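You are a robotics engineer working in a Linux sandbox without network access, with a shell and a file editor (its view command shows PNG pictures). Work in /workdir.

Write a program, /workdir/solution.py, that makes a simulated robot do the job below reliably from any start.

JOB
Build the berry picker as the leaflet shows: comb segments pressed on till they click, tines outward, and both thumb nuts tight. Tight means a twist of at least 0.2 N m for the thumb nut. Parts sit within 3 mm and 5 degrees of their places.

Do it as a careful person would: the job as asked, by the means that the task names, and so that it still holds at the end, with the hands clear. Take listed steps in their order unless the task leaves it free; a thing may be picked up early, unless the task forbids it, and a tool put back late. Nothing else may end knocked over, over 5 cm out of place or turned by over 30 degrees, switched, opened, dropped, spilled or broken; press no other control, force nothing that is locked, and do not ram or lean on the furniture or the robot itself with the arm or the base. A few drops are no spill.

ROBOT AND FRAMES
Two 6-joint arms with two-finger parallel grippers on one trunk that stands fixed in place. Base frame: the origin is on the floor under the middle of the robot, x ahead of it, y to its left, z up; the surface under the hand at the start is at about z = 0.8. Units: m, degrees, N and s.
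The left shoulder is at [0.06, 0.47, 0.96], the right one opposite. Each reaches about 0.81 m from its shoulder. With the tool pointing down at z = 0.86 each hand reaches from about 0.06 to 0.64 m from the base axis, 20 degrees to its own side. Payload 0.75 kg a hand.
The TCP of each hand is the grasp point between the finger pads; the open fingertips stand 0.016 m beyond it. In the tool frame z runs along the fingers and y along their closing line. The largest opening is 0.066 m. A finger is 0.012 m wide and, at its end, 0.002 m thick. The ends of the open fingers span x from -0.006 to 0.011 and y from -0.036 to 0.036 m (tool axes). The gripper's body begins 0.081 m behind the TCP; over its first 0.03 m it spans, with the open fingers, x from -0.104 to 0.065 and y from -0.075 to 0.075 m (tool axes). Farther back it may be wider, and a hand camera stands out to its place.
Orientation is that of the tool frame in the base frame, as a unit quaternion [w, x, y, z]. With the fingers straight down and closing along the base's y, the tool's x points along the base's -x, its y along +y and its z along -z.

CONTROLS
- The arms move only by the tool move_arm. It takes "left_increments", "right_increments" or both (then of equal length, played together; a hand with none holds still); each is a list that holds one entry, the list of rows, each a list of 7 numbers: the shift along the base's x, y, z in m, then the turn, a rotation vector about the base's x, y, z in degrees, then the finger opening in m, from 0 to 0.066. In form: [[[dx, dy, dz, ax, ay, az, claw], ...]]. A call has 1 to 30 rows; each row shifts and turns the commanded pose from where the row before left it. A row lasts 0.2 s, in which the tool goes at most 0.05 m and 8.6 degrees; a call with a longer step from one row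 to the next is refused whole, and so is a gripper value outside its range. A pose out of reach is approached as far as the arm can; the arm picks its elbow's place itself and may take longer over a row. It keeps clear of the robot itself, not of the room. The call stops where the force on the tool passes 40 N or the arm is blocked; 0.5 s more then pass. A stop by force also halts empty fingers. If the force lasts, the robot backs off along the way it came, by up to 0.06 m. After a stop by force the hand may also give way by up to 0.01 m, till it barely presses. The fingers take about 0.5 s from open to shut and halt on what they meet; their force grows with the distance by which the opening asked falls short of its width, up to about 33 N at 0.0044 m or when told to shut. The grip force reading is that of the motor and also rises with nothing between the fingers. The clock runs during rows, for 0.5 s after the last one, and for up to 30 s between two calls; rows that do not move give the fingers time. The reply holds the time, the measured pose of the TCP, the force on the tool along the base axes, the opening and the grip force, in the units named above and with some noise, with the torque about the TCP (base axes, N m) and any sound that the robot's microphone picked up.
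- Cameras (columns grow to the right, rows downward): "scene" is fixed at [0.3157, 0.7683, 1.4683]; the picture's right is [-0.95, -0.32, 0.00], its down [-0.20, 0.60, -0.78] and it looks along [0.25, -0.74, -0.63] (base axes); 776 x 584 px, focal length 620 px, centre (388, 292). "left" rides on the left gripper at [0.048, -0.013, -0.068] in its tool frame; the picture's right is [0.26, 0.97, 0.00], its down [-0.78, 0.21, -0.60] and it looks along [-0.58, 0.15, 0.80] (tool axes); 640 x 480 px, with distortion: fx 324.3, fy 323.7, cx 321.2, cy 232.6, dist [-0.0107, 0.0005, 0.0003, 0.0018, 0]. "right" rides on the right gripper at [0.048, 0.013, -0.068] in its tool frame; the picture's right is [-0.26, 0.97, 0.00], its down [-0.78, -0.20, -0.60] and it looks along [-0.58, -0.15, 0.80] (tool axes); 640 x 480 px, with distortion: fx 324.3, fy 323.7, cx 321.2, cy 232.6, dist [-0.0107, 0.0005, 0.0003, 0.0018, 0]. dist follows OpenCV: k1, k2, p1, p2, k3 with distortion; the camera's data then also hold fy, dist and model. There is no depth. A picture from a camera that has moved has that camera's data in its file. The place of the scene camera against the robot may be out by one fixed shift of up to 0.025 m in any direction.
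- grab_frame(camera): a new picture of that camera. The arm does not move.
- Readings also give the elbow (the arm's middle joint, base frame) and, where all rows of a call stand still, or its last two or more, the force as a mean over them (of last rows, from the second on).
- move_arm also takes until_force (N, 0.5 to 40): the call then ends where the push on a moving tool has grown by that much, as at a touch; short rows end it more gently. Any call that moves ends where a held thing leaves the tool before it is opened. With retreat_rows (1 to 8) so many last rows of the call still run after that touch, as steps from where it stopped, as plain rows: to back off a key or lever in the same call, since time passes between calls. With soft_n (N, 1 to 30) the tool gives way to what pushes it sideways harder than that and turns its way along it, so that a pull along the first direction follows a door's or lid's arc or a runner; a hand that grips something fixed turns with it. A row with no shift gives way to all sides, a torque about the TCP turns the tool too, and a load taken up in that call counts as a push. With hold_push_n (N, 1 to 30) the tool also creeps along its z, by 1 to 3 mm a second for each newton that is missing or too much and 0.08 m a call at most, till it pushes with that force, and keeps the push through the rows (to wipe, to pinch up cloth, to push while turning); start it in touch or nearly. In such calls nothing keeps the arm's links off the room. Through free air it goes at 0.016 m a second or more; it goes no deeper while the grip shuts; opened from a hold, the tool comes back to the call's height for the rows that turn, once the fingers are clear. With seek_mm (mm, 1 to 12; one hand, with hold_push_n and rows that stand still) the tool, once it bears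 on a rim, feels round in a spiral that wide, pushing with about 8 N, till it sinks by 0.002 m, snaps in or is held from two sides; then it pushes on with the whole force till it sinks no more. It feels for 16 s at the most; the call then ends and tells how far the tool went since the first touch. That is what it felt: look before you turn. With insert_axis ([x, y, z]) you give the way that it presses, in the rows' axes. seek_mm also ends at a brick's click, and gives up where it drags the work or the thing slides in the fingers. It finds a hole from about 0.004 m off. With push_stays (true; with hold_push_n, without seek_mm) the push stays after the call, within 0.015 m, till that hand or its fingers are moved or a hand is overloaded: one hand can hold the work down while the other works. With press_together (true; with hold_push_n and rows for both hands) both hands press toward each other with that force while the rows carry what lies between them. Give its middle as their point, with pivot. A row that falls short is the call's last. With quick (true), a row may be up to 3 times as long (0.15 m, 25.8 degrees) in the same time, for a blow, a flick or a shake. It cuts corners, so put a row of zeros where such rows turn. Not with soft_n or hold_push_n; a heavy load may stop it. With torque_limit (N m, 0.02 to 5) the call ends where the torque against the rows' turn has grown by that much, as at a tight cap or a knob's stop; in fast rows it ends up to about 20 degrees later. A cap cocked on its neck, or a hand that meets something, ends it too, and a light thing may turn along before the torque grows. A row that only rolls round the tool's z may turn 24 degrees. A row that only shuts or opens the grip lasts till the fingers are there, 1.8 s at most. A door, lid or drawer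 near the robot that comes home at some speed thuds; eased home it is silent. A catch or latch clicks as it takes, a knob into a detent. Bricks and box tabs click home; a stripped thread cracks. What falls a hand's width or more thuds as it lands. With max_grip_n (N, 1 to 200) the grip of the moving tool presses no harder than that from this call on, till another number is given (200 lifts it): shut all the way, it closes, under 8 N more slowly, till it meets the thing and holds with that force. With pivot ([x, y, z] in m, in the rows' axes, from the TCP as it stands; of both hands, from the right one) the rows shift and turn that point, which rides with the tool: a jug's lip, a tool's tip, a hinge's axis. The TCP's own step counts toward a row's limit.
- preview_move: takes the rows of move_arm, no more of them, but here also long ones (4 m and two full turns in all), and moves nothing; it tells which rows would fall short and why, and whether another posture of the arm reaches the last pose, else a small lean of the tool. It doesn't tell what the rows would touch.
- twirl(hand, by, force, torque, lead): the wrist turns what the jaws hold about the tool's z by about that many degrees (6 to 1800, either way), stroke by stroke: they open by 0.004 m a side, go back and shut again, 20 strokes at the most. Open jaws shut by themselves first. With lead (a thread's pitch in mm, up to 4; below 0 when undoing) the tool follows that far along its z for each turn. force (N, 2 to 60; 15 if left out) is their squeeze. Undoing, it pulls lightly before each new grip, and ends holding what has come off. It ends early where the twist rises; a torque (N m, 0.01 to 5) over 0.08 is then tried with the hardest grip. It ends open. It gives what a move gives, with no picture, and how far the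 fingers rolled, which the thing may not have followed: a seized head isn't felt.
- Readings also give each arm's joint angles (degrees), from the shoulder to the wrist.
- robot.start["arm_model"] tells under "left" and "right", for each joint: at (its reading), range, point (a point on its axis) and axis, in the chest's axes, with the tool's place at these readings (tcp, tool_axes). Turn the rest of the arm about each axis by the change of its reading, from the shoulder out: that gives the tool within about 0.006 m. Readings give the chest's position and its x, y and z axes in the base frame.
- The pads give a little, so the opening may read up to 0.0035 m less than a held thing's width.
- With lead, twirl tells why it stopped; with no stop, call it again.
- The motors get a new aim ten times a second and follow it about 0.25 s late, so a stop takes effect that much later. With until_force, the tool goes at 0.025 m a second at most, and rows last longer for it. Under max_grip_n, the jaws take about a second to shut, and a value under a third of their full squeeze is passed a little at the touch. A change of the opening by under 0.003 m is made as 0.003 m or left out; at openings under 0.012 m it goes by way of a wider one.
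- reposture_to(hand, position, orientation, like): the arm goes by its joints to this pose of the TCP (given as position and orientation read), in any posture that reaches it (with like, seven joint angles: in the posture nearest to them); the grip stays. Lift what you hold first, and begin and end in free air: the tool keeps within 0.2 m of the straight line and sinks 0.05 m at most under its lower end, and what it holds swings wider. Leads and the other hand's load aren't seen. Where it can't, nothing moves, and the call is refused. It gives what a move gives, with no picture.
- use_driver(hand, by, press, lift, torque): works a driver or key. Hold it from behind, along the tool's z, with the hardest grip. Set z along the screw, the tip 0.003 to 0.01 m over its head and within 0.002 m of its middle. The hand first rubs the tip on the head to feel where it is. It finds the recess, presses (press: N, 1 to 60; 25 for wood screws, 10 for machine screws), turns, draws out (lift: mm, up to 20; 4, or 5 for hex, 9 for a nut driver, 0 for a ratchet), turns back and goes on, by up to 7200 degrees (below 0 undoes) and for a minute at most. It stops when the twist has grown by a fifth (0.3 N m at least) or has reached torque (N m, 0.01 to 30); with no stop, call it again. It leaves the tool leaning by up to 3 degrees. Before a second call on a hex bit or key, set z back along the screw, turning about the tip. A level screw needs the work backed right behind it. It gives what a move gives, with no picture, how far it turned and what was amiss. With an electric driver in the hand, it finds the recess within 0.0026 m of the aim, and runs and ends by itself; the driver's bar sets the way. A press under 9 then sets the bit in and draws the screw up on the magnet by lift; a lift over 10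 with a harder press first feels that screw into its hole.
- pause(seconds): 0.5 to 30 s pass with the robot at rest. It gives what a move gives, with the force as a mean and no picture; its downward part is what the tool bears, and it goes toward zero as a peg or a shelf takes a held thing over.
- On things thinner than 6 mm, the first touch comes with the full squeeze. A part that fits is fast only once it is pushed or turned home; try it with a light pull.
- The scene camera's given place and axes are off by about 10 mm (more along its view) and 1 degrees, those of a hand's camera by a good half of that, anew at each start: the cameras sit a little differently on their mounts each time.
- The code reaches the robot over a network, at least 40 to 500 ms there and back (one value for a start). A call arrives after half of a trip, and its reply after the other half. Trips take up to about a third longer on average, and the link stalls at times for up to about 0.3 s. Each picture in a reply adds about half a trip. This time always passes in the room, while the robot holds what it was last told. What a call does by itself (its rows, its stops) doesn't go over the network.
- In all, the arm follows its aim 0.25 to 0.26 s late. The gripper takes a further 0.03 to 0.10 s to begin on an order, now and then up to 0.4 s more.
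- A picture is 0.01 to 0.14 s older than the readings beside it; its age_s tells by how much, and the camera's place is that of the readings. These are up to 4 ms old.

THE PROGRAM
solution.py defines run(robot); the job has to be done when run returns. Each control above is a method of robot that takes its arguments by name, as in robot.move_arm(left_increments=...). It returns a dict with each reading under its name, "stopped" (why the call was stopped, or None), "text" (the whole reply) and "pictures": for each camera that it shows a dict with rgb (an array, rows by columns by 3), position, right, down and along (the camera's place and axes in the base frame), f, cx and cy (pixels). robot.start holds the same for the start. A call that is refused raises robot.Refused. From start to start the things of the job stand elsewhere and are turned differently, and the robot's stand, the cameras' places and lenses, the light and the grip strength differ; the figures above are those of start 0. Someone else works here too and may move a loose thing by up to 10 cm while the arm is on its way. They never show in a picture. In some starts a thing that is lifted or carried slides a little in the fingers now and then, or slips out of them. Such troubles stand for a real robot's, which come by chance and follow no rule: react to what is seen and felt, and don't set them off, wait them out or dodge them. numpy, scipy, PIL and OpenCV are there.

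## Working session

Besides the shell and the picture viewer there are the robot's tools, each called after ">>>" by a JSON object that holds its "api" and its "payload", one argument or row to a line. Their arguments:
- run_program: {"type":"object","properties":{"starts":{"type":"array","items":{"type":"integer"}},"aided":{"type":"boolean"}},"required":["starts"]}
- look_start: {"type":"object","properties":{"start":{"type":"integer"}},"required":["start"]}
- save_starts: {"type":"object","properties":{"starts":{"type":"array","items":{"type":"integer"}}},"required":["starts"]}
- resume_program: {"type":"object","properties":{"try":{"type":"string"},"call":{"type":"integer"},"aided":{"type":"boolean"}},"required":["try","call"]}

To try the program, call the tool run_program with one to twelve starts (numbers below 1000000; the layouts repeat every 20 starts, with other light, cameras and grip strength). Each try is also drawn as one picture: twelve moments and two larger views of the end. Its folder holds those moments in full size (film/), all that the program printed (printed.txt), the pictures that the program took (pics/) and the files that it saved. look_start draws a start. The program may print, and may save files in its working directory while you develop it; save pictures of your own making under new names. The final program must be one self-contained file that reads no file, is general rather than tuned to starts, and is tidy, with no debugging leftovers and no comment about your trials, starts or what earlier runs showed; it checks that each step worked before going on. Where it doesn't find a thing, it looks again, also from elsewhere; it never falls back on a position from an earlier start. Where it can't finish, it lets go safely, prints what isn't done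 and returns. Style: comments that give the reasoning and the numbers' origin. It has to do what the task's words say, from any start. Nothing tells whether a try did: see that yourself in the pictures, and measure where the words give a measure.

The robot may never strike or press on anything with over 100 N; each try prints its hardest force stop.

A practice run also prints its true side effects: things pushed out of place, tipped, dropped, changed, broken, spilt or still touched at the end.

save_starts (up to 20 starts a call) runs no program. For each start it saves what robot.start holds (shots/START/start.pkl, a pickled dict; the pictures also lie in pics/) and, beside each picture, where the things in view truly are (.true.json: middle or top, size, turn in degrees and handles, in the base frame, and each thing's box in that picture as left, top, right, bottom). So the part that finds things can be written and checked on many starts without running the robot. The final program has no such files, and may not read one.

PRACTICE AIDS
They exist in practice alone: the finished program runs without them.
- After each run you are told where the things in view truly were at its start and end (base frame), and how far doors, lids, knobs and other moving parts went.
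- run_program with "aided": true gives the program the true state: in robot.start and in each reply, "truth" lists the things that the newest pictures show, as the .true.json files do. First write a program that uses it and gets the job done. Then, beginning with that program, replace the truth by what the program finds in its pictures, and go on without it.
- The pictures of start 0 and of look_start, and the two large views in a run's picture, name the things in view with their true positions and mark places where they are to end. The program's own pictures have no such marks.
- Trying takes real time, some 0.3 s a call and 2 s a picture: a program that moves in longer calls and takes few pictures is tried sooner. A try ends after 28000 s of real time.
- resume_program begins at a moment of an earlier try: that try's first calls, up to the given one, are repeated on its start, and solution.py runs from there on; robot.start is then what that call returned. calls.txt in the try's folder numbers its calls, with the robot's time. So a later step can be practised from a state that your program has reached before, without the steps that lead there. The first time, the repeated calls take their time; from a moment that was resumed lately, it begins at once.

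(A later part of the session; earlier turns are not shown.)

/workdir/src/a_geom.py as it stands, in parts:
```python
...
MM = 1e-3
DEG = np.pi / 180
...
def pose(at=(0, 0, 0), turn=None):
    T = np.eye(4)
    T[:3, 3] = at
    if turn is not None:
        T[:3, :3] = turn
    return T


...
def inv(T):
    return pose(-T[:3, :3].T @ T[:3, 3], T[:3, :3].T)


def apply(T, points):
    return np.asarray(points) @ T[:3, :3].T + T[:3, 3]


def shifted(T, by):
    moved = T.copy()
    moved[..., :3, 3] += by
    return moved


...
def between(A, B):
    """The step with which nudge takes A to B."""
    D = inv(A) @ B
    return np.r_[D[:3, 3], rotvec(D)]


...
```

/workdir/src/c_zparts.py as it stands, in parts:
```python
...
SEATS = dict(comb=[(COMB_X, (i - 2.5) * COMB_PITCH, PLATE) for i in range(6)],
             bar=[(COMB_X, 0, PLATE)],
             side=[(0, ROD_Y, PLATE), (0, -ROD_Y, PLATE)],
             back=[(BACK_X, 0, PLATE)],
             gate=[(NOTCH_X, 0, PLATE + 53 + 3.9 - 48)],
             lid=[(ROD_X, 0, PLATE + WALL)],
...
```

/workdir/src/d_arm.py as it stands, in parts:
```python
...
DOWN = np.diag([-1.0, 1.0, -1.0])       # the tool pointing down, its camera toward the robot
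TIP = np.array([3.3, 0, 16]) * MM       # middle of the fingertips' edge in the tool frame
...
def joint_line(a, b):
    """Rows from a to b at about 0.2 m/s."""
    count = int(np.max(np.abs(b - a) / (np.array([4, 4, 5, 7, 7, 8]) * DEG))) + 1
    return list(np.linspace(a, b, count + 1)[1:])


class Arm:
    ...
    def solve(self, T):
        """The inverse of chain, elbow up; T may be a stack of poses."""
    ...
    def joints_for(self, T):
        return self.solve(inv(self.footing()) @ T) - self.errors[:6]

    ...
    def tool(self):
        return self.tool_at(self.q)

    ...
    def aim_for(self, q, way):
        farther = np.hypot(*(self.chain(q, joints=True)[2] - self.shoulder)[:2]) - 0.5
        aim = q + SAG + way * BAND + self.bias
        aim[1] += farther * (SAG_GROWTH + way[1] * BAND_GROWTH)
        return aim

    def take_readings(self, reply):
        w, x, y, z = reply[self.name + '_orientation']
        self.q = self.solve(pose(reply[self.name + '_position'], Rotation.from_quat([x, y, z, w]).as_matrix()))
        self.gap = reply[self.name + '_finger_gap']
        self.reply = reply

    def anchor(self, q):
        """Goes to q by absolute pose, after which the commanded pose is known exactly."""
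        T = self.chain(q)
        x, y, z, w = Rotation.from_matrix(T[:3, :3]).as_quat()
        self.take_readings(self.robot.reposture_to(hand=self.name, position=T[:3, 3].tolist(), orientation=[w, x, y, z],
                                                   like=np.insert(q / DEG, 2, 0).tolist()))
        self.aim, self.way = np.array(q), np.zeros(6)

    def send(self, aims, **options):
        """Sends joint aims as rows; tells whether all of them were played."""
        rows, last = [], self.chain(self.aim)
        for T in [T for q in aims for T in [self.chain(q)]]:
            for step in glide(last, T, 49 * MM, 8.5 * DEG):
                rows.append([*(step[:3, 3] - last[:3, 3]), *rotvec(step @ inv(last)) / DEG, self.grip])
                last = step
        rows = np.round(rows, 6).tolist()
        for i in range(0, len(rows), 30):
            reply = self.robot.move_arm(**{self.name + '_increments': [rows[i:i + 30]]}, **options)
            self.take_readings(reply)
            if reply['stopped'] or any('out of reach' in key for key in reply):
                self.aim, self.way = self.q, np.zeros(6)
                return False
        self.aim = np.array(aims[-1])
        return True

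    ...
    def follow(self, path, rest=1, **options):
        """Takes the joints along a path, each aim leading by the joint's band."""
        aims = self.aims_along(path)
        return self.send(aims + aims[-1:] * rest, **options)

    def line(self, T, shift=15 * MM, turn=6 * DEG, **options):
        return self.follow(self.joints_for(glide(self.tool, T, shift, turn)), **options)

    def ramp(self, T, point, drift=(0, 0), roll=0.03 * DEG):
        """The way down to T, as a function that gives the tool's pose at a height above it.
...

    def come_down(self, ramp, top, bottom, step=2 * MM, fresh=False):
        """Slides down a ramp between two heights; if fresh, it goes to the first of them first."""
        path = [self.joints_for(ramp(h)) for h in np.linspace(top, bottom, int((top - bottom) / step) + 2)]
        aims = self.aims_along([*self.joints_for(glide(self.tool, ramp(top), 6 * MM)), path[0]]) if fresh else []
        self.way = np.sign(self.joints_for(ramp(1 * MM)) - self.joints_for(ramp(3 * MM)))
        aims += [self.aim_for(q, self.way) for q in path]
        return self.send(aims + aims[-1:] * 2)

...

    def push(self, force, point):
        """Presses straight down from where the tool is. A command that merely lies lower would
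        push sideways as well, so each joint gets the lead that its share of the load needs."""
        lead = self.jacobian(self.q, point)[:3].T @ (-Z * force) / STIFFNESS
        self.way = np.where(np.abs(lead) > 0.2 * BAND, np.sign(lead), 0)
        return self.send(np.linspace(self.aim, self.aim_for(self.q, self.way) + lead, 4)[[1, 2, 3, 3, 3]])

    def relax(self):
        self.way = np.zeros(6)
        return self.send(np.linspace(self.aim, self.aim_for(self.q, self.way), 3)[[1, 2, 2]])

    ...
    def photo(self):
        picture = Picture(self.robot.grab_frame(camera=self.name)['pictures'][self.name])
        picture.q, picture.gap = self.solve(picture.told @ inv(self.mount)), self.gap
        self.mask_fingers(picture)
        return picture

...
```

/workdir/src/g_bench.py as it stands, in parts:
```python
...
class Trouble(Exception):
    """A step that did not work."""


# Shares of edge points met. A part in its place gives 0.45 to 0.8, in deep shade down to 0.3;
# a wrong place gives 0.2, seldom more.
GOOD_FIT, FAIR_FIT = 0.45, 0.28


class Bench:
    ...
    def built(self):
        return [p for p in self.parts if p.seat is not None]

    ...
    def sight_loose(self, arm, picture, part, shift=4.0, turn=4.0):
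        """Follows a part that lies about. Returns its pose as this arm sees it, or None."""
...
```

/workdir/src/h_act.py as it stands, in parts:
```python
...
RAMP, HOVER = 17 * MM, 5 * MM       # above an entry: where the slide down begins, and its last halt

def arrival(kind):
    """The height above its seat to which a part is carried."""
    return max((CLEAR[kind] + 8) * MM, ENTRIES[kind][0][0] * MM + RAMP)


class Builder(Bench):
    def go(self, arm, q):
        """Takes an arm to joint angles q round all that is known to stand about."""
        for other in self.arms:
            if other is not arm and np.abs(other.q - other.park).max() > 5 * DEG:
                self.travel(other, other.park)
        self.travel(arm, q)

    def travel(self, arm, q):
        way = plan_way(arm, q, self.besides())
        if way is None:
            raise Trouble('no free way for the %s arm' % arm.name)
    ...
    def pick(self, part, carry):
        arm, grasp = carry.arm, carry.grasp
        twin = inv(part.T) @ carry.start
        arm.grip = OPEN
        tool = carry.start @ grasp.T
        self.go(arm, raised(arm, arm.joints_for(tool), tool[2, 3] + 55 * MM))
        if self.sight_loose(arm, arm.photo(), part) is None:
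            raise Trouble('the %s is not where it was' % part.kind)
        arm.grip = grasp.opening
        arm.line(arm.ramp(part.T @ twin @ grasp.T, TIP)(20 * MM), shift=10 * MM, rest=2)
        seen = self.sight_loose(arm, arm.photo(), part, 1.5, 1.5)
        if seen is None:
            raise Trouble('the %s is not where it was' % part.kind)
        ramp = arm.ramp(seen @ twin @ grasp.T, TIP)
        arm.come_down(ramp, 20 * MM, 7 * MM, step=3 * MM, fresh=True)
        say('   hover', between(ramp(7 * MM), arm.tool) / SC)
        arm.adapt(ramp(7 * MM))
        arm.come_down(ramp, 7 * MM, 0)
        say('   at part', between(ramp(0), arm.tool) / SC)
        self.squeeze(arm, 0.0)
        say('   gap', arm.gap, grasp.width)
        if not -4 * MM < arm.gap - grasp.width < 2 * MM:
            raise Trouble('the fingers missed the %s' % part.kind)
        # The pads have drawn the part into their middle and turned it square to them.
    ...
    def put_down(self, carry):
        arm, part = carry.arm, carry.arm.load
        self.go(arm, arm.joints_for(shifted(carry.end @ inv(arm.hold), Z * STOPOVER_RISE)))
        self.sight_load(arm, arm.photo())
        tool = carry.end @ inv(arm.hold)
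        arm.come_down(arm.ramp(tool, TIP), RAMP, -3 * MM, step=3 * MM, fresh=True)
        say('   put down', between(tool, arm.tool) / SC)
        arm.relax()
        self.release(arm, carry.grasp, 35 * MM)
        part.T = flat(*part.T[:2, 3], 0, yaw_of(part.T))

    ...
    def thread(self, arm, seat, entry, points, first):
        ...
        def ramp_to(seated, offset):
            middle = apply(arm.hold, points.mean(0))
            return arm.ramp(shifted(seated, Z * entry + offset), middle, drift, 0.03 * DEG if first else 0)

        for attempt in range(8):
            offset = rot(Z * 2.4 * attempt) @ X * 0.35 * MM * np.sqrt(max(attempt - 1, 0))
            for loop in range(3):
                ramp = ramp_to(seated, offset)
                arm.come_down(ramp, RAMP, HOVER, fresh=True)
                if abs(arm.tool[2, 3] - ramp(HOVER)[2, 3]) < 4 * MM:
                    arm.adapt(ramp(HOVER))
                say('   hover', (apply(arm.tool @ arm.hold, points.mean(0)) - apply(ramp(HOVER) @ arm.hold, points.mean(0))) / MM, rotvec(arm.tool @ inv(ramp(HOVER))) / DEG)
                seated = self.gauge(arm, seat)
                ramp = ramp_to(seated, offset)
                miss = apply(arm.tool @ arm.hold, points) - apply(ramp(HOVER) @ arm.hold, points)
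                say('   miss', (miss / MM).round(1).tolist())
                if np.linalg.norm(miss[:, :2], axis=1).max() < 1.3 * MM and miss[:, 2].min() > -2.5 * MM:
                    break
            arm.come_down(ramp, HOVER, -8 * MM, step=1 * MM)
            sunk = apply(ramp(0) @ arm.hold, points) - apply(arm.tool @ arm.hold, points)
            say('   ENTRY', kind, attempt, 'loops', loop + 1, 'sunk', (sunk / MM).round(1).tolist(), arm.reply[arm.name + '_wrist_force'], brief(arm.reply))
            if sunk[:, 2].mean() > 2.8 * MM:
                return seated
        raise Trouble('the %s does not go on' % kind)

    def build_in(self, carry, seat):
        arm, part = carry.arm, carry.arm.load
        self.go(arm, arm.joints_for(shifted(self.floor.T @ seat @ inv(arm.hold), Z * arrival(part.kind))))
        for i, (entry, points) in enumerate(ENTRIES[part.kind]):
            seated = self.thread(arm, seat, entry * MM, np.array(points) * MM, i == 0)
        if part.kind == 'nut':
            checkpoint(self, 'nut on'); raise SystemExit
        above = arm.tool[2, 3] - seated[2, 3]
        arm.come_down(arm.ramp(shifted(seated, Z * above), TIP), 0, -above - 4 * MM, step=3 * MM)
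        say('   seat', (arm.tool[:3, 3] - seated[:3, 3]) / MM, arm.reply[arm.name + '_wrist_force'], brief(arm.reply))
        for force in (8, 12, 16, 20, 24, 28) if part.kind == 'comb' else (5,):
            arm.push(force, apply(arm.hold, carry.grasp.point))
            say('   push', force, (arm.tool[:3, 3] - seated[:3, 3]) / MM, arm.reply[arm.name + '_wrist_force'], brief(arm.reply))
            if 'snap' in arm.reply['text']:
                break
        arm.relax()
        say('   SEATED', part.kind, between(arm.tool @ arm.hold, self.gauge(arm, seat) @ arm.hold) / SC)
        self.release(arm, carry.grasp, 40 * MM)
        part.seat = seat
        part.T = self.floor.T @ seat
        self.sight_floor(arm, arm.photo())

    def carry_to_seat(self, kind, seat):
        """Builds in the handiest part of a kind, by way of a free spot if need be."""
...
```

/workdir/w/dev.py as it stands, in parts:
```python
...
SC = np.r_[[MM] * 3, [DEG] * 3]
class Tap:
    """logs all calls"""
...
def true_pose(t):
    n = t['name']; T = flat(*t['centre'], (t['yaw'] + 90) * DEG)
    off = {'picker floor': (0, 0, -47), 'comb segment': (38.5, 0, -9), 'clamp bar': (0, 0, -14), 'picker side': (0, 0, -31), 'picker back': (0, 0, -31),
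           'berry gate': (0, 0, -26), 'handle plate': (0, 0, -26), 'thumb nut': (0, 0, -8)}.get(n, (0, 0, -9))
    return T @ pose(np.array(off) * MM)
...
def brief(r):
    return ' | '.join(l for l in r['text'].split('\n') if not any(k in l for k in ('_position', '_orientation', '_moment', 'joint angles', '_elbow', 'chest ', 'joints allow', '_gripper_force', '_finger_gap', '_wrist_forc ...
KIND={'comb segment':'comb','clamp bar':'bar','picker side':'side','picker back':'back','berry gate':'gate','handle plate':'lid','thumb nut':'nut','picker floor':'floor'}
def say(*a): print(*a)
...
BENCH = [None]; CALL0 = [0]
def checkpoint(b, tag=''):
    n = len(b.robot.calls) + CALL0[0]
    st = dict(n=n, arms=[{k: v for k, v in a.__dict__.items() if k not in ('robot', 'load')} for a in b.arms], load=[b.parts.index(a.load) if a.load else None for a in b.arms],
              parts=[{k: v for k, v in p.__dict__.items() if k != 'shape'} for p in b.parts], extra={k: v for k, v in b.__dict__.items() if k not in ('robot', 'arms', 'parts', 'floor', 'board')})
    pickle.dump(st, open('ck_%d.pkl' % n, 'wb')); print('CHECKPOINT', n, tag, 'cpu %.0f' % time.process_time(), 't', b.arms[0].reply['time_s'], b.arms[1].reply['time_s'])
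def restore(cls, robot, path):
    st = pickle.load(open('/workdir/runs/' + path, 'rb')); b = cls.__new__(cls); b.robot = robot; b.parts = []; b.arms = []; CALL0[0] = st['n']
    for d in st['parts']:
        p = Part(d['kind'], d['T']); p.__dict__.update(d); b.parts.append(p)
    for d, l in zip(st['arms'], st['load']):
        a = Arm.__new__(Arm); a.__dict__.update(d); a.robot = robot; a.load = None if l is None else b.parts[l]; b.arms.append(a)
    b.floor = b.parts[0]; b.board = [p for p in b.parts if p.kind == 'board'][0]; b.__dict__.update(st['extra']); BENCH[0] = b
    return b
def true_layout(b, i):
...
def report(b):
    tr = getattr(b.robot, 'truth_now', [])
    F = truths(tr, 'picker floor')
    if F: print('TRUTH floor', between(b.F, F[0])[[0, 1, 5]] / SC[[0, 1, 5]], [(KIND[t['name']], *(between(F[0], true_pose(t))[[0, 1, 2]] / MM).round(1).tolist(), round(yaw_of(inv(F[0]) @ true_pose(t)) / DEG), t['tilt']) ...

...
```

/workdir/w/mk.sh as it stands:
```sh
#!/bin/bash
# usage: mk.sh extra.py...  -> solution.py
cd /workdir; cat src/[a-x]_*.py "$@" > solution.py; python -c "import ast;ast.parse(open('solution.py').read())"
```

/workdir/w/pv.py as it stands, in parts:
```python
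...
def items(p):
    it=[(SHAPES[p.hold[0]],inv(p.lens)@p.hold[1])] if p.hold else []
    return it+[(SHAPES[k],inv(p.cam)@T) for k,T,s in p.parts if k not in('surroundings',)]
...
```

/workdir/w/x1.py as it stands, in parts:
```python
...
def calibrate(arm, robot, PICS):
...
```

```bash
cd /workdir; python - <<'E'
import re
p='src/d_arm.py'; s=open(p).read()
old=s[s.index("    def come_down(self"):s.index("    def push(self")]
new='''    def sliding(self, ramp):
        return np.sign(self.joints_for(ramp(1 * MM)) - self.joints_for(ramp(3 * MM)))

    def poise(self, ramp, height):
        """Goes to a height on a ramp. Rows add up small errors, so it ends by absolute pose."""
        top = ramp(height)
        if np.linalg.norm(top[:3, 3] - self.tool[:3, 3]) > 4 * MM:
            self.line(top, shift=8 * MM, rest=0)
        self.anchor(self.aim_for(self.joints_for(top), -self.sliding(ramp)))

    def come_down(self, ramp, top, bottom, step=2 * MM):
        """Slides down a ramp between two heights."""
        self.way = self.sliding(ramp)
        aims = [self.aim_for(self.joints_for(ramp(h)), self.way)
                for h in np.linspace(top, bottom, int((top - bottom) / step) + 2)]
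        return self.send(aims + aims[-1:] * 2)

    def adapt(self, T, gain=0.7):
        """After a free slide to T. Some of the miss is chance, so not all of it is made good."""
        self.bias = np.clip(self.bias + gain * (self.joints_for(T) - self.q), -1.5 * DEG, 1.5 * DEG)

'''
s=s.replace(old,new)
old=s[s.index("        self.take_readings(self.robot.reposture_to("):s.index("    def send(self")]
new='''        try:
            self.take_readings(self.robot.reposture_to(
                hand=self.name, position=T[:3, 3].tolist(), orientation=[w, x, y, z],
                like=np.insert(q / DEG, 2, 0).tolist()))
        except self.robot.Refused as e:
            say('   ANCHOR REFUSED', e)
            self.send([q] * 2)
        self.aim, self.way = np.array(q), np.zeros(6)

'''
s=s.replace(old,new)
open(p,'w').write(s)
p='src/h_act.py'; s=open(p).read()
s=s.replace("""        self.travel(arm, q)

    def travel(self, arm, q):
""","""        self.travel(arm, q)

    def travel(self, arm, q):
        arm.bias = np.zeros(6)
""")
s=s.replace("        arm.come_down(ramp, 20 * MM, 7 * MM, step=3 * MM, fresh=True)\n","        arm.poise(ramp, 20 * MM)\n        arm.come_down(ramp, 20 * MM, 7 * MM, step=3 * MM)\n")
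s=s.replace("        arm.come_down(arm.ramp(tool, TIP), RAMP, -3 * MM, step=3 * MM, fresh=True)\n","        ramp = arm.ramp(tool, TIP)\n        arm.poise(ramp, RAMP)\n        arm.come_down(ramp, RAMP, -3 * MM, step=3 * MM)\n")
s=s.replace("                arm.come_down(ramp, RAMP, HOVER, fresh=True)\n                if abs(arm.tool[2, 3] - ramp(HOVER)[2, 3]) < 4 * MM:\n","                arm.poise(ramp, RAMP)\n                arm.come_down(ramp, RAMP, HOVER)\n                if abs(arm.tool[2, 3] - ramp(HOVER)[2, 3]) < 6 * MM:\n")
s=s.replace("""        if self.sight_loose(arm, arm.photo(), part) is None:
            raise Trouble('the %s is not where it was' % part.kind)""","""        if self.sight_loose(arm, arm.photo(), part) is None:
            raise Missing(part)""")
s=s.replace("""        if seen is None:
            raise Trouble('the %s is not where it was' % part.kind)""","""        if seen is None:
            raise Missing(part)""")
open(p,'w').write(s)
p='src/g_bench.py'; s=open(p).read()
s=s.replace('''    """A step that did not work."""
''','''    """A step that did not work."""


class Missing(Trouble):
    def __init__(self, part):
        super().__init__('the %s is not where it was' % part.kind)
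        self.part = part
''')
open(p,'w').write(s)
E
cat > w/r3.py <<'E'

@quiet
def run(robot):
    robot = Tap(robot); b = BENCH[0] = Builder(robot)
    F = true_layout(b, int(os.getcwd().split('start')[-1]) % 20)
    for a in b.arms:
        a.park = a.solve(pose((.22, -a.sign * .33, 1.12), DOWN)); a.anchor(a.park); a.base = inv(F)
    for a in b.arms:
        calibrate(a, robot, [])
        if a.name == 'left': a.follow(joint_line(a.q, a.park))
    checkpoint(b)
    go_on(b)
E
cat > w/x2.py <<'E'

def refind(b, part):
    b.robot.grab_frame(camera='scene')
    c = [inv(b.F) @ true_pose(t) for t in b.robot.truth_now if KIND.get(t['name']) == part.kind]
    c = [T for T in c if all(np.linalg.norm(T[:2, 3] - p.T[:2, 3]) > .01 for p in b.parts if p.kind == part.kind and p is not part)]
    T = min(c, key=lambda T: np.linalg.norm(T[:3, 3] - part.T[:3, 3])); print('REFIND', part.kind, between(part.T, T) / SC); part.T = T

def go_on(b, until=None):
    try:
        for kind, seats in SEATS.items():
            if kind == until: return
            for seat in seats[::-1] if kind == 'comb' else seats:
                seat = pose(np.array(seat) * MM)
                if any(p.kind == kind and np.allclose(p.seat[:3, 3], seat[:3, 3]) for p in b.built()): continue
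                for k in range(3):
                    try: b.carry_to_seat(kind, seat); break
                    except Missing as e: refind(b, e.part)
                else: return
                report(b); checkpoint(b, kind)
    except (SystemExit, Trouble) as e: print('END', e)
E
w/mk.sh w/dev.py w/x1.py w/x2.py w/r3.py
```

```text
(no output)
```

>>> {"api": "run_program", "payload": {
  "starts": [2,6],
  "aided": true
}}

```text
start 2: the program ran to its end; ended at 373 s after 198 calls; force stops 0; side effects: picker comb5 is still touched; picture: runs/014_start2/film.png
truly, at the start (base frame, m): clamp bar middle [0.435, -0.315, 0.829], turned -90.0 degrees; picker side middle [0.505, 0.235, 0.852], turned -90.0 degrees; picker side middle [0.505, 0.175, 0.852], turned -90.0 degrees; picker back middle [0.555, -0.295, 0.852], turned -90.0 degrees; berry gate middle [0.505, -0.295, 0.847], turned -90.0 degrees; handle plate middle [0.314, -0.358, 0.84], turned -156.0 degrees; comb segment middle [0.397, 0.311, 0.824], turned 80.0 degrees; comb segment middle [0.501, 0.104, 0.824], turned 58.0 degrees; comb segment middle [0.345, 0.211, 0.824], turned -90.0 degrees; comb segment middle [0.288, 0.166, 0.824], turned -84.0 degrees; comb segment middle [0.345, 0.115, 0.824], turned -90.0 degrees; comb segment middle [0.288, -0.161, 0.824], turned -89.0 degrees; thumb nut middle [0.282, -0.089, 0.823], turned -2.0 degrees; thumb nut middle [0.25, 0.032, 0.823], turned -71.0 degrees; picker floor middle [0.425, -0.045, 0.862], turned -90.0 degrees; picker work board middle [0.445, -0.045, 0.807], turned -90.0 degrees
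truly, at the end (base frame, m): clamp bar middle [0.435, -0.315, 0.829], turned -90.0 degrees; picker side middle [0.505, 0.175, 0.852], turned -90.0 degrees; picker back middle [0.555, -0.295, 0.852], turned -90.0 degrees; berry gate middle [0.505, -0.295, 0.847], turned -90.0 degrees; handle plate middle [0.314, -0.358, 0.84], turned -156.0 degrees; comb segment middle [0.501, 0.104, 0.824], turned 58.0 degrees; comb segment middle [0.333, 0.004, 0.833], turned -92.0 degrees; comb segment middle [0.332, -0.032, 0.834], turned -92.0 degrees; comb segment middle [0.332, -0.05, 0.843], turned -93.0 degrees; comb segment middle [0.332, -0.014, 0.834], turned -92.0 degrees; thumb nut middle [0.282, -0.089, 0.823], turned -2.0 degrees; picker floor middle [0.424, -0.044, 0.862], turned -92.0 degrees; picker work board middle [0.445, -0.045, 0.807], turned -90.0 degrees; side wall block middle [0.515, 0.205, 0.824], turned 0.0 degrees; back wall block middle [0.53, -0.295, 0.824], turned -90.0 degrees; mycorrhizae pouch middle [0.759, -0.122, 0.854], turned -121.0 degrees
   miss [[-0.3, -0.2, -2.4], [-0.3, -0.2, -2.4]]
   ENTRY comb 7 loops 1 sunk [[-0.9, -0.1, 1.7], [-0.9, -0.1, 1.6]] [10.0, -17.6, 2.7] time_s: 373.3
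END the comb does not go on

start 6: the program ran to its end; ended at 432 s after 229 calls; force stops 0; side effects: picker comb1 is still touched; picture: runs/014_start6/film.png
truly, at the start (base frame, m): clamp bar middle [0.435, -0.215, 0.829], turned -90.0 degrees; picker side middle [0.505, 0.335, 0.852], turned -90.0 degrees; picker side middle [0.505, 0.275, 0.852], turned -90.0 degrees; picker back middle [0.555, -0.195, 0.852], turned -90.0 degrees; berry gate middle [0.505, -0.195, 0.847], turned -90.0 degrees; handle plate middle [0.317, -0.272, 0.84], turned -179.0 degrees; comb segment middle [0.345, 0.407, 0.824], turned -90.0 degrees; comb segment middle [0.345, 0.359, 0.824], turned -90.0 degrees; comb segment middle [0.345, 0.311, 0.824], turned -90.0 degrees; comb segment middle [0.342, 0.264, 0.824], turned -104.0 degrees; comb segment middle [0.359, 0.178, 0.824], turned -139.0 degrees; comb segment middle [0.268, 0.065, 0.824], turned 29.0 degrees; thumb nut middle [0.322, -0.076, 0.823], turned 169.0 degrees; thumb nut middle [0.462, -0.097, 0.823], turned 142.0 degrees; picker floor middle [0.425, 0.055, 0.862], turned -90.0 degrees; picker work board middle [0.445, 0.055, 0.807], turned -90.0 degrees
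truly, at the end (base frame, m): clamp bar middle [0.435, -0.215, 0.829], turned -90.0 degrees; picker side middle [0.505, 0.335, 0.852], turned -90.0 degrees; picker side middle [0.505, 0.275, 0.852], turned -90.0 degrees; picker back middle [0.555, -0.195, 0.852], turned -90.0 degrees; berry gate middle [0.505, -0.195, 0.847], turned -90.0 degrees; handle plate middle [0.317, -0.272, 0.84], turned -179.0 degrees; comb segment middle [0.332, 0.008, 0.843], turned -89.0 degrees; comb segment middle [0.332, 0.099, 0.834], turned -89.0 degrees; comb segment middle [0.332, 0.081, 0.835], turned -90.0 degrees; comb segment middle [0.332, 0.063, 0.834], turned -89.0 degrees; comb segment middle [0.332, 0.027, 0.834], turned -89.0 degrees; comb segment middle [0.332, 0.045, 0.834], turned -89.0 degrees; thumb nut middle [0.322, -0.076, 0.823], turned 169.0 degrees; thumb nut middle [0.462, -0.097, 0.823], turned 142.0 degrees; picker floor middle [0.425, 0.054, 0.862], turned -89.0 degrees; picker work board middle [0.445, 0.055, 0.807], turned -90.0 degrees
   miss [[-0.2, -0.9, -0.4], [-0.2, -0.8, -0.4]]
   ENTRY comb 7 loops 1 sunk [[-0.5, 0.0, 1.7], [-0.5, 0.1, 1.6]] [9.5, -15.0, 1.2] time_s: 431.9
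END the comb does not go on
```

```bash
cd /workdir; for r in 014_start2 014_start6; do grep "carry\|REFIND\|REFUSED\|ENTRY\|SEATED\|push\|SLID\|   seat" runs/$r/log.txt | cut -c1-170; done; tail -60 runs/014_start6/log.txt | cut -c1-150
```

```text
carry comb left direct 0.0 lean 0 [-0.04  0.26  0.  ] [-0.05  0.04  0.01]
   ENTRY comb 0 loops 3 sunk [[0.1, 0.3, 3.1], [0.1, 0.4, 3.0]] [-2.8, 3.7, 7.6] time_s: 108.0
   seat [ 0.16 -0.4   4.6 ] [-3.3, 6.4, 10.6] time_s: 110.2
   push 8 [-0.03 -0.5   0.84] [-2.7, 2.6, 11.8] time_s: 112.0 | heard: snap
   SEATED comb [-0.19  0.16 -1.15 -0.    0.43  0.16]
carry comb right direct 0.7 lean 0 [-0.1  -0.12  0.  ] [-0.05  0.03  0.01]
REFIND comb [ 49.48 -71.24   0.     0.     0.    -8.  ]
carry comb right direct 0.7 lean 0 [-0.05 -0.19  0.  ] [-0.05  0.03  0.01]
   ENTRY comb 0 loops 1 sunk [[-0.5, -0.0, 3.5], [-0.5, -0.1, 3.3]] [-5.6, -8.6, 6.3] time_s: 157.8
   seat [0.38 0.36 5.28] [-2.3, -3.7, 12.1] time_s: 160.0
   push 8 [0.28 0.26 3.87] [-2.8, -5.4, 13.0] time_s: 161.8
   push 12 [-0.02  0.06 -0.62] [-2.4, -4.3, 17.1] time_s: 163.6 | heard: snap
   SEATED comb [-0.1   0.29  0.32 -0.07  0.21 -0.33]
carry comb left direct 1.0 lean 10 [-0.1   0.22  0.  ] [-0.05  0.01  0.01]
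   ENTRY comb 0 loops 1 sunk [[-0.7, 0.2, 1.2], [-0.7, 0.2, 1.1]] [2.4, -5.1, -0.2] time_s: 205.0
   ENTRY comb 1 loops 1 sunk [[-0.8, 0.9, 1.0], [-0.8, 0.8, 1.0]] [9.3, -14.3, 2.4] time_s: 214.9
   ENTRY comb 2 loops 1 sunk [[-1.6, 1.1, 0.9], [-1.6, 1.0, 0.9]] [10.3, -15.9, 1.7] time_s: 224.8
   ENTRY comb 3 loops 1 sunk [[-0.1, 0.3, 1.7], [-0.1, 0.3, 1.5]] [9.5, -15.8, 1.7] time_s: 234.7
   ENTRY comb 4 loops 1 sunk [[-0.5, 0.7, 2.6], [-0.5, 0.6, 2.5]] [9.8, -14.6, 1.8] time_s: 244.6
   ENTRY comb 5 loops 2 sunk [[-0.1, 0.4, 4.1], [-0.1, 0.4, 4.2]] [2.5, -5.6, 7.6] time_s: 260.0
   seat [ 0.51 -0.94  3.61] [5.0, -6.8, 11.0] time_s: 262.2
   push 8 [ 0.41 -0.75  2.91] [-0.2, 0.8, 13.2] time_s: 264.0
   push 12 [-0.07 -0.83 -1.17] [3.8, -5.6, 17.3] time_s: 265.8 | heard: snap
   SEATED comb [-0.06  1.23 -0.6   0.24  0.03  0.06]
carry comb left direct 1.2 lean 10 [-0.04  0.16  0.  ] [-0.05 -0.01  0.01]
   ENTRY comb 0 loops 1 sunk [[-0.8, 0.0, 1.3], [-0.8, 0.1, 1.2]] [8.2, -14.1, 2.1] time_s: 303.1
   ENTRY comb 1 loops 1 sunk [[-0.8, 0.2, 1.3], [-0.8, 0.2, 1.3]] [5.0, -9.1, 0.7] time_s: 313.2
   ENTRY comb 2 loops 1 sunk [[-1.1, 0.5, 1.5], [-1.1, 0.4, 1.4]] [9.9, -17.2, 1.7] time_s: 323.1
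   ENTRY comb 3 loops 1 sunk [[-0.0, 0.1, 1.4], [-0.0, 0.1, 1.4]] [3.5, -6.5, -0.1] time_s: 333.3
   ENTRY comb 4 loops 1 sunk [[-1.3, -0.1, 1.7], [-1.3, -0.3, 1.7]] [9.7, -17.0, 3.2] time_s: 343.4
   ENTRY comb 5 loops 1 sunk [[-0.2, 0.3, 1.2], [-0.2, 0.3, 1.0]] [9.9, -17.0, 1.7] time_s: 353.4
   ENTRY comb 6 loops 1 sunk [[-0.3, 0.7, 2.1], [-0.3, 0.8, 2.0]] [7.4, -13.2, 1.3] time_s: 363.3
   ENTRY comb 7 loops 1 sunk [[-0.9, -0.1, 1.7], [-0.9, -0.1, 1.6]] [10.0, -17.6, 2.7] time_s: 373.3
carry comb left direct 0.0 lean 0 [-0.04  0.3   0.  ] [-0.05  0.04  0.01]
   ENTRY comb 0 loops 3 sunk [[-0.4, -0.4, 3.5], [-0.4, -0.4, 3.5]] [-1.6, 0.3, 8.0] time_s: 108.2
   seat [0.71 0.23 4.78] [-1.8, 0.2, 13.1] time_s: 110.3
   push 8 [0.41 0.32 3.48] [0.1, -0.5, 14.6] time_s: 112.1
   push 12 [ 0.74  0.19 -0.93] [2.6, -4.1, 18.6] time_s: 113.9 | heard: snap
   SEATED comb [-0.53  0.34  0.54  0.27  0.01  0.01]
carry comb left direct 0.7 lean 0 [-0.04  0.26  0.  ] [-0.05  0.03  0.01]
   ENTRY comb 0 loops 1 sunk [[-0.3, -0.3, 3.7], [-0.3, -0.2, 3.8]] [-2.0, 0.6, 9.1] time_s: 157.2
   seat [0.43 0.2  4.32] [0.8, -1.0, 12.5] time_s: 159.4
   push 8 [-0.06  0.37  0.83] [-0.7, 0.0, 11.2] time_s: 161.2 | heard: snap
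   SEATED comb [ 0.13  0.03 -0.88  0.39 -0.23 -0.03]
carry comb left direct 0.7 lean 0 [-0.05  0.2   0.  ] [-0.05  0.01  0.01]
   ENTRY comb 0 loops 1 sunk [[-0.1, -0.1, 3.6], [-0.1, 0.1, 3.6]] [2.4, -4.9, 7.4] time_s: 197.8
   seat [0.21 0.12 5.26] [1.2, -3.5, 12.1] time_s: 200.0
   push 8 [0.12 0.01 4.04] [1.2, -2.9, 12.9] time_s: 201.8
   push 12 [0.02 0.4  3.13] [2.2, -2.9, 19.4] time_s: 203.6
   push 16 [-0.26  0.38 -0.56] [3.6, -6.2, 23.7] time_s: 205.3 | heard: snap
   SEATED comb [ 0.13  1.31 -0.6   0.77  0.11  0.27]
carry comb left direct 0.7 lean 0 [-0.18  0.04  0.  ] [-0.05 -0.01  0.01]
   ENTRY comb 0 loops 2 sunk [[-0.4, 0.3, 2.9], [-0.4, 0.3, 2.8]] [2.5, -3.1, 9.1] time_s: 257.5
   seat [ 0.5  -0.44  4.93] [1.6, -2.4, 14.8] time_s: 259.7
   push 8 [ 0.51 -0.15  4.3 ] [6.0, -8.2, 16.9] time_s: 261.5
   push 12 [-0.07 -0.27 -0.09] [0.5, 0.5, 17.7] time_s: 263.2 | heard: snap
   SEATED comb [ 0.35  0.53 -0.14  0.57  0.42 -0.03]
carry comb left direct 1.3 lean 0 [-0.04  0.09  0.  ] [-0.05 -0.03  0.01]
   ENTRY comb 0 loops 1 sunk [[-0.5, 0.7, 5.0], [-0.5, 0.8, 5.0]] [5.2, -9.4, 9.4] time_s: 300.7
   seat [ 0.65 -1.04  4.19] [2.8, -4.5, 13.7] time_s: 302.9
   push 8 [ 0.36 -0.66  2.19] [-1.1, 1.7, 12.4] time_s: 304.9
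   push 12 [ 0.27 -0.67 -0.11] [-0.2, -1.5, 20.2] time_s: 306.8 | heard: snap
   SEATED comb [ 0.01  0.73 -0.31  0.49  0.1   0.16]
carry comb left direct 2.0 lean 5 [-0.04  0.35  0.  ] [-0.05 -0.04  0.01]
   ENTRY comb 0 loops 3 sunk [[-0.2, 1.5, 1.7], [-0.2, 1.6, 1.6]] [6.8, -10.8, 1.2] time_s: 361.4
   ENTRY comb 1 loops 1 sunk [[-0.8, 0.7, 0.5], [-0.8, 0.6, 0.4]] [8.5, -14.2, 0.3] time_s: 371.8
   ENTRY comb 2 loops 1 sunk [[-1.1, 0.3, 1.5], [-1.1, 0.5, 1.5]] [11.5, -18.3, 2.0] time_s: 381.8
   ENTRY comb 3 loops 1 sunk [[-0.2, 0.4, 2.2], [-0.2, 0.5, 2.1]] [12.2, -18.1, -0.3] time_s: 391.9
   ENTRY comb 4 loops 1 sunk [[-0.3, 1.0, 1.4], [-0.3, 1.0, 1.2]] [7.9, -14.4, 1.7] time_s: 401.9
   ENTRY comb 5 loops 1 sunk [[-0.6, 0.8, 1.8], [-0.6, 0.8, 1.7]] [5.8, -10.9, 0.3] time_s: 411.9
   ENTRY comb 6 loops 1 sunk [[-0.1, 1.2, 1.7], [-0.1, 1.1, 1.7]] [11.2, -17.8, 1.4] time_s: 421.9
   ENTRY comb 7 loops 1 sunk [[-0.5, 0.0, 1.7], [-0.5, 0.1, 1.6]] [9.5, -15.0, 1.2] time_s: 431.9
   fit held comb 0.46 n125 [-0.  -0.4 -0.2 -0.2  0.  -0.1]
   fit      slid? 0.51 n125 [ 0.  -0.7 -1.  -0.1 -0.  -0.1]
   fit floor 0.48 n322 [ 0.4 -1.1  0.9  0.2  0.  -0.1]
   miss [[1.2, 1.2, 4.1], [1.2, 1.3, 4.0]]
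   hover [ 0.71 -0.16 -1.43] [-0.11 -0.01 -0.36]
  [pic 58 call 193]
   fit held comb 0.48 n126 [-0.1 -0.3 -0.1 -0.2  0.  -0.1]
   fit floor 0.42 n292 [ 0.8 -0.7  1.   0.  -0.   0.1]
   fit floor 0.42 n292 [ 0.8 -0.7  1.   0.  -0.   0.1]
   miss [[0.3, 0.1, -1.5], [0.3, -0.1, -1.6]]
   ENTRY comb 0 loops 3 sunk [[-0.2, 1.5, 1.7], [-0.2, 1.6, 1.6]] [6.8, -10.8, 1.2] time_s: 361.4
   hover [-0.53 -0.76 -1.49] [-0.22 -0.27  0.22]
  [pic 59 call 198]
   fit held comb 0.45 n125 [-0.1 -0.3 -0.1 -0.1  0.  -0. ]
   fit floor 0.41 n312 [ 0.5 -1.8  1.   0.   0.   0.3]
   fit floor 0.42 n312 [ 0.5 -1.8  0.9  0.1 -0.   0.3]
   miss [[-0.7, 0.6, -1.5], [-0.7, 0.5, -1.4]]
   ENTRY comb 1 loops 1 sunk [[-0.8, 0.7, 0.5], [-0.8, 0.6, 0.4]] [8.5, -14.2, 0.3] time_s: 371.8
   hover [ 0.11 -0.7  -0.17] [0.11 0.13 0.28]
  [pic 60 call 203]
   fit held comb 0.52 n124 [ 0.1 -0.2 -0.1  0.1 -0.  -0.1]
   fit floor 0.47 n311 [ 0.5 -0.7  1.  -0.   0.1  0. ]
   miss [[0.2, -0.9, -0.2], [0.2, -0.9, -0.3]]
   ENTRY comb 2 loops 1 sunk [[-1.1, 0.3, 1.5], [-1.1, 0.5, 1.5]] [11.5, -18.3, 2.0] time_s: 381.8
   hover [ 0.39 -0.54  1.97] [-0.15  0.05 -0.33]
  [pic 61 call 208]
   fit held comb 0.46 n125 [ 0.  -0.2 -0.1  0.   0.  -0. ]
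   fit floor 0.45 n297 [ 0.2 -1.   0.9  0.1  0.  -0.1]
   fit floor 0.45 n297 [ 0.2 -1.   0.9  0.1  0.  -0.1]
   miss [[0.8, -0.6, 2.1], [0.8, -0.6, 2.1]]
   ENTRY comb 3 loops 1 sunk [[-0.2, 0.4, 2.2], [-0.2, 0.5, 2.1]] [12.2, -18.1, -0.3] time_s: 391.9
   hover [ 0.59  0.45 -1.  ] [ 0.39  0.12 -0.04]
  [pic 62 call 213]
   fit held comb 0.48 n124 [ 0.2 -0.2 -0.1 -0.1 -0.1 -0.2]
   fit floor 0.41 n308 [ 0.8 -0.5  1.1  0.   0.  -0.2]
   fit floor 0.41 n308 [ 0.8 -0.5  1.1  0.   0.  -0.2]
   miss [[0.5, -0.0, -1.1], [0.5, -0.0, -1.1]]
   ENTRY comb 4 loops 1 sunk [[-0.3, 1.0, 1.4], [-0.3, 1.0, 1.2]] [7.9, -14.4, 1.7] time_s: 401.9
   hover [-0.25  0.83  0.59] [-0.19  0.03 -0.  ]
  [pic 63 call 218]
   fit held comb 0.47 n125 [ 0.1 -0.3 -0.1 -0.2 -0.  -0.1]
   fit floor 0.45 n310 [ 0.2 -1.1  1.   0.2  0.   0.1]
   fit floor 0.45 n310 [ 0.2 -1.1  1.   0.2  0.   0.1]
   miss [[-0.1, 1.2, 0.7], [-0.1, 1.2, 0.7]]
   ENTRY comb 5 loops 1 sunk [[-0.6, 0.8, 1.8], [-0.6, 0.8, 1.7]] [5.8, -10.9, 0.3] time_s: 411.9
   hover [-0.07 -0.41 -0.55] [-0.04 -0.4   0.05]
  [pic 64 call 223]
   fit held comb 0.40 n124 [ 0.  -0.2  0.  -0.1  0.1  0.1]
   fit floor 0.42 n316 [ 0.3 -0.8  1.   0.  -0.   0.1]
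   fit floor 0.42 n316 [ 0.3 -0.8  1.   0.  -0.   0.1]
   miss [[-0.0, -0.1, -0.5], [-0.0, -0.1, -0.4]]
   ENTRY comb 6 loops 1 sunk [[-0.1, 1.2, 1.7], [-0.1, 1.1, 1.7]] [11.2, -17.8, 1.4] time_s: 421.9
   hover [-0.57 -0.63 -0.26] [ 0.06 -0.04  0.2 ]
  [pic 65 call 228]
   fit held comb 0.49 n126 [ 0.1 -0.1 -0.   0.2  0.   0.1]
   fit floor 0.45 n306 [ 0.1 -0.6  1.   0.   0.1 -0.1]
   fit floor 0.45 n306 [ 0.  -0.6  1.   0.   0.1 -0.1]
   miss [[-0.2, -0.9, -0.4], [-0.2, -0.8, -0.4]]
   ENTRY comb 7 loops 1 sunk [[-0.5, 0.0, 1.7], [-0.5, 0.1, 1.6]] [9.5, -15.0, 1.2] time_s: 431.9
END the comb does not go on
```

```bash
cd /workdir; cat > w/r5.py <<'E'

@quiet
def run(robot):
    robot = Tap(robot)
    def show(r): print(r['left_position'], r['left_orientation'], r['left_wrist_force'], r['left_finger_gap'], brief(r))
    show(robot.start)
    show(robot.move_arm(left_increments=[[[0] * 7] * 3], hold_push_n=16, seek_mm=3, insert_axis=[0, 0, -1]))
    show(robot.move_arm(left_increments=[[[0] * 7] * 3]))
    show(robot.move_arm(left_increments=[[[0] * 6 + [.031]] * 3]))
    show(robot.move_arm(left_increments=[[[0, 0, .01, 0, 0, 0, .031]] * 4 + [[0] * 6 + [.031]] * 2]))
    robot.grab_frame(camera='left')
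    for t in robot.truth_now: print(t)
E
w/mk.sh w/dev.py w/r5.py
```

```text
(no output)
```

>>> {"api": "resume_program", "payload": {
  "try": "014_start6",
  "call": 229,
  "aided": true
}}

```text
start 6: the program ran to its end; ended at 456 s after 5 calls; force stops 0; side effects: none; picture: runs/015_start6/film.png
truly, at the start (base frame, m): clamp bar middle [0.435, -0.215, 0.829], turned -90.0 degrees; picker side middle [0.505, 0.335, 0.852], turned -90.0 degrees; picker side middle [0.505, 0.275, 0.852], turned -90.0 degrees; picker back middle [0.555, -0.195, 0.852], turned -90.0 degrees; berry gate middle [0.505, -0.195, 0.847], turned -90.0 degrees; handle plate middle [0.317, -0.272, 0.84], turned -179.0 degrees; comb segment middle [0.345, 0.407, 0.824], turned -90.0 degrees; comb segment middle [0.345, 0.359, 0.824], turned -90.0 degrees; comb segment middle [0.345, 0.311, 0.824], turned -90.0 degrees; comb segment middle [0.342, 0.264, 0.824], turned -104.0 degrees; comb segment middle [0.359, 0.178, 0.824], turned -139.0 degrees; comb segment middle [0.268, 0.065, 0.824], turned 29.0 degrees; thumb nut middle [0.322, -0.076, 0.823], turned 169.0 degrees; thumb nut middle [0.462, -0.097, 0.823], turned 142.0 degrees; picker floor middle [0.425, 0.055, 0.862], turned -90.0 degrees; picker work board middle [0.445, 0.055, 0.807], turned -90.0 degrees
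truly, at the end (base frame, m): clamp bar middle [0.435, -0.215, 0.829], turned -90.0 degrees; picker side middle [0.505, 0.335, 0.852], turned -90.0 degrees; picker side middle [0.505, 0.275, 0.852], turned -90.0 degrees; picker back middle [0.555, -0.195, 0.852], turned -90.0 degrees; berry gate middle [0.505, -0.195, 0.847], turned -90.0 degrees; handle plate middle [0.317, -0.272, 0.84], turned -179.0 degrees; comb segment middle [0.333, 0.008, 0.837], turned -89.0 degrees; comb segment middle [0.332, 0.098, 0.834], turned -89.0 degrees; comb segment middle [0.332, 0.08, 0.835], turned -89.0 degrees; comb segment middle [0.332, 0.062, 0.834], turned -89.0 degrees; comb segment middle [0.333, 0.026, 0.834], turned -89.0 degrees; comb segment middle [0.333, 0.044, 0.834], turned -89.0 degrees; thumb nut middle [0.322, -0.076, 0.823], turned 169.0 degrees; thumb nut middle [0.462, -0.097, 0.823], turned 142.0 degrees; picker floor middle [0.425, 0.054, 0.862], turned -89.0 degrees; picker work board middle [0.445, 0.055, 0.807], turned -90.0 degrees
{'name': 'thumb nut', 'centre': [0.462, -0.097, 0.823], 'size': [0.026, 0.026, 0.016], 'yaw': 142.0, 'tilt': 0, 'foot_top_z': [0.815, 0.831]}
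{'name': 'picker floor', 'centre': [0.425, 0.054, 0.862], 'size': [0.136, 0.13, 0.094], 'yaw': -89.0, 'tilt': 0, 'foot_top_z': [0.815, 0.909]}
{'name': 'picker work board', 'centre': [0.445, 0.055, 0.807], 'size': [0.76, 0.42, 0.015], 'yaw': -90.0, 'tilt': 0, 'foot_top_z': [0.8, 0.815]}
```

>>> {"api": "resume_program", "payload": {
  "try": "014_start2",
  "call": 198,
  "aided": true
}}

```text
start 2: the program ran to its end; ended at 397 s after 5 calls; force stops 0; side effects: none; picture: runs/016_start2/film.png
truly, at the start (base frame, m): clamp bar middle [0.435, -0.315, 0.829], turned -90.0 degrees; picker side middle [0.505, 0.235, 0.852], turned -90.0 degrees; picker side middle [0.505, 0.175, 0.852], turned -90.0 degrees; picker back middle [0.555, -0.295, 0.852], turned -90.0 degrees; berry gate middle [0.505, -0.295, 0.847], turned -90.0 degrees; handle plate middle [0.314, -0.358, 0.84], turned -156.0 degrees; comb segment middle [0.397, 0.311, 0.824], turned 80.0 degrees; comb segment middle [0.501, 0.104, 0.824], turned 58.0 degrees; comb segment middle [0.345, 0.211, 0.824], turned -90.0 degrees; comb segment middle [0.288, 0.166, 0.824], turned -84.0 degrees; comb segment middle [0.345, 0.115, 0.824], turned -90.0 degrees; comb segment middle [0.288, -0.161, 0.824], turned -89.0 degrees; thumb nut middle [0.282, -0.089, 0.823], turned -2.0 degrees; thumb nut middle [0.25, 0.032, 0.823], turned -71.0 degrees; picker floor middle [0.425, -0.045, 0.862], turned -90.0 degrees; picker work board middle [0.445, -0.045, 0.807], turned -90.0 degrees
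truly, at the end (base frame, m): clamp bar middle [0.435, -0.315, 0.829], turned -90.0 degrees; picker side middle [0.505, 0.175, 0.852], turned -90.0 degrees; picker back middle [0.555, -0.295, 0.852], turned -90.0 degrees; berry gate middle [0.505, -0.295, 0.847], turned -90.0 degrees; handle plate middle [0.314, -0.358, 0.84], turned -156.0 degrees; comb segment middle [0.501, 0.104, 0.824], turned 58.0 degrees; comb segment middle [0.334, 0.002, 0.833], turned -92.0 degrees; comb segment middle [0.333, -0.034, 0.834], turned -92.0 degrees; comb segment middle [0.333, -0.052, 0.834], turned -92.0 degrees; comb segment middle [0.334, -0.016, 0.834], turned -92.0 degrees; thumb nut middle [0.282, -0.089, 0.823], turned -2.0 degrees; picker floor middle [0.426, -0.046, 0.862], turned -92.0 degrees; picker work board middle [0.445, -0.045, 0.807], turned -90.0 degrees; side wall block middle [0.515, 0.205, 0.824], turned 0.0 degrees; back wall block middle [0.53, -0.295, 0.824], turned -90.0 degrees; mycorrhizae pouch middle [0.759, -0.122, 0.854], turned -121.0 degrees
{'name': 'thumb nut', 'centre': [0.25, 0.032, 0.823], 'size': [0.026, 0.026, 0.016], 'yaw': -71.0, 'tilt': 0, 'foot_top_z': [0.815, 0.831]}
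{'name': 'picker floor', 'centre': [0.426, -0.046, 0.862], 'size': [0.136, 0.13, 0.094], 'yaw': -92.0, 'tilt': 0, 'foot_top_z': [0.815, 0.909]}
{'name': 'picker work board', 'centre': [0.445, -0.045, 0.807], 'size': [0.76, 0.42, 0.015], 'yaw': -90.0, 'tilt': 0, 'foot_top_z': [0.8, 0.815]}
```

```bash
cd /workdir; cut -c1-420 runs/015_start6/log.txt | head -8;  cut -c1-420 runs/016_start2/log.txt | head -8
```

```text
[0.3697, 0.0014, 0.8549] [-0.015, 0.694, 0.72, 0.026] [9.8, -15.5, 0.7] 0.0215 time_s: 431.9
[0.3709, 0.0013, 0.8496] [0.001, 0.694, 0.72, 0.02] [5.2, -9.1, 12.6] 0.0215 time_s: 450.0 | the left tool went since the first touch: [0.0004, -0.0002, -0.002]
[0.3709, 0.0013, 0.8496] [0.001, 0.696, 0.718, 0.02] [4.8, -7.8, 12.8] 0.0215 time_s: 451.3
[0.3702, 0.0018, 0.8501] [-0.001, 0.695, 0.718, 0.02] [-7.1, 11.1, -1.9] 0.0315 time_s: 453.4
[0.3673, 0.0059, 0.8669] [-0.02, 0.692, 0.721, 0.025] [-5.3, 8.9, -2.5] 0.0315 time_s: 455.3
{'name': 'clamp bar', 'centre': [0.435, -0.215, 0.829], 'size': [0.136, 0.02, 0.028], 'yaw': -90.0, 'tilt': 0, 'foot_top_z': [0.815, 0.843]}
{'name': 'picker side', 'centre': [0.505, 0.335, 0.852], 'size': [0.013, 0.13, 0.062], 'yaw': -90.0, 'tilt': 0, 'foot_top_z': [0.821, 0.883]}
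{'name': 'picker side', 'centre': [0.505, 0.275, 0.852], 'size': [0.013, 0.13, 0.062], 'yaw': -90.0, 'tilt': 0, 'foot_top_z': [0.821, 0.883]}
[0.3675, -0.0526, 0.8566] [-0.052, -0.673, 0.733, -0.081] [9.6, -17.2, 2.4] 0.0215 time_s: 373.3
[0.3674, -0.0528, 0.8486] [-0.059, -0.672, 0.732, -0.098] [-9.0, 13.0, -1.0] 0.0215 time_s: 391.4 | the left tool went since the first touch: [0.0001, -0.0001, -0.0079] | heard: snap | stopped in row 3 (left hand): it sank and bears again, or is held from two sides; the commanded pose is now the measured one
[0.3679, -0.0539, 0.8482] [-0.06, -0.672, 0.731, -0.101] [7.4, -12.7, 3.8] 0.0215 time_s: 392.8
[0.3677, -0.0542, 0.8479] [-0.061, -0.672, 0.731, -0.101] [1.2, -0.7, 0.7] 0.0314 time_s: 394.4
[0.3664, -0.0528, 0.8739] [-0.059, -0.671, 0.733, -0.089] [-0.2, 1.4, -5.5] 0.0314 time_s: 396.4
{'name': 'clamp bar', 'centre': [0.435, -0.315, 0.829], 'size': [0.136, 0.02, 0.028], 'yaw': -90.0, 'tilt': 0, 'foot_top_z': [0.815, 0.843]}
{'name': 'picker side', 'centre': [0.505, 0.235, 0.852], 'size': [0.013, 0.13, 0.062], 'yaw': -90.0, 'tilt': 0, 'foot_top_z': [0.821, 0.883]}
{'name': 'picker side', 'centre': [0.505, 0.175, 0.852], 'size': [0.013, 0.13, 0.062], 'yaw': -90.0, 'tilt': 0, 'foot_top_z': [0.821, 0.883]}
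```

```bash
cd /workdir
python - <<'E'
p='src/h_act.py'; s=open(p).read()
old=s[s.index("            arm.come_down(ramp, HOVER, -8 * MM, step=1 * MM)"):s.index("        raise Trouble('the %s does not go on' % kind)")]
new='''            arm.come_down(ramp, HOVER, -6 * MM, step=1.5 * MM)
            for force in (*ENTRY_PUSH.get(kind, (3,)), None):
                sunk = apply(ramp(0) @ arm.hold, points) - apply(arm.tool @ arm.hold, points)
                say('   ENTRY', kind, attempt, 'loops', loop + 1, 'next', force, 'sunk', (sunk / MM).round(1).tolist(), arm.reply[arm.name + '_wrist_force'], brief(arm.reply))
                if sunk[:, 2].mean() > 3.8 * MM:
                    return seated
                if force:
                    arm.push(force, apply(arm.hold, points.mean(0)))
'''
s=s.replace(old,new)
s=s.replace("def arrival(kind):","ENTRY_PUSH = dict(comb=(6, 9))\n\n\ndef arrival(kind):")
s=s.replace("""        arm.come_down(arm.ramp(shifted(seated, Z * above), TIP), 0, -above - 4 * MM, step=3 * MM)
""","""        if part.kind != 'comb':
            arm.come_down(arm.ramp(shifted(seated, Z * above), TIP), 0, -above - 4 * MM, step=3 * MM)
""")
s=s.replace("""(8, 12, 16, 20, 24, 28) if part.kind == 'comb' else (5,):
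""","""(12, 16, 20, 24, 28) if part.kind == 'comb' else (5,):
            if 'snap' in arm.reply['text']:
                break
""")
s=s.replace("""            if 'snap' in arm.reply['text']:
                break
        arm.relax()""","""        arm.relax()""")
open(p,'w').write(s)
E
ls runs/014_start6/*.pkl runs/014_start2/*.pkl; cat > w/r5.py <<'E'

@quiet
def run(robot):
    robot = Tap(robot); b = restore(Builder, robot, open('/workdir/w/ck.txt').read().strip()); go_on(b)
E
w/mk.sh w/dev.py w/x2.py w/r5.py
```

```text
runs/014_start2/ck_146.pkl
runs/014_start2/ck_31.pkl
runs/014_start2/ck_63.pkl
runs/014_start2/ck_92.pkl
runs/014_start2/pics.pkl
runs/014_start6/ck_114.pkl
runs/014_start6/ck_144.pkl
runs/014_start6/ck_169.pkl
runs/014_start6/ck_31.pkl
runs/014_start6/ck_64.pkl
runs/014_start6/ck_88.pkl
runs/014_start6/pics.pkl
```

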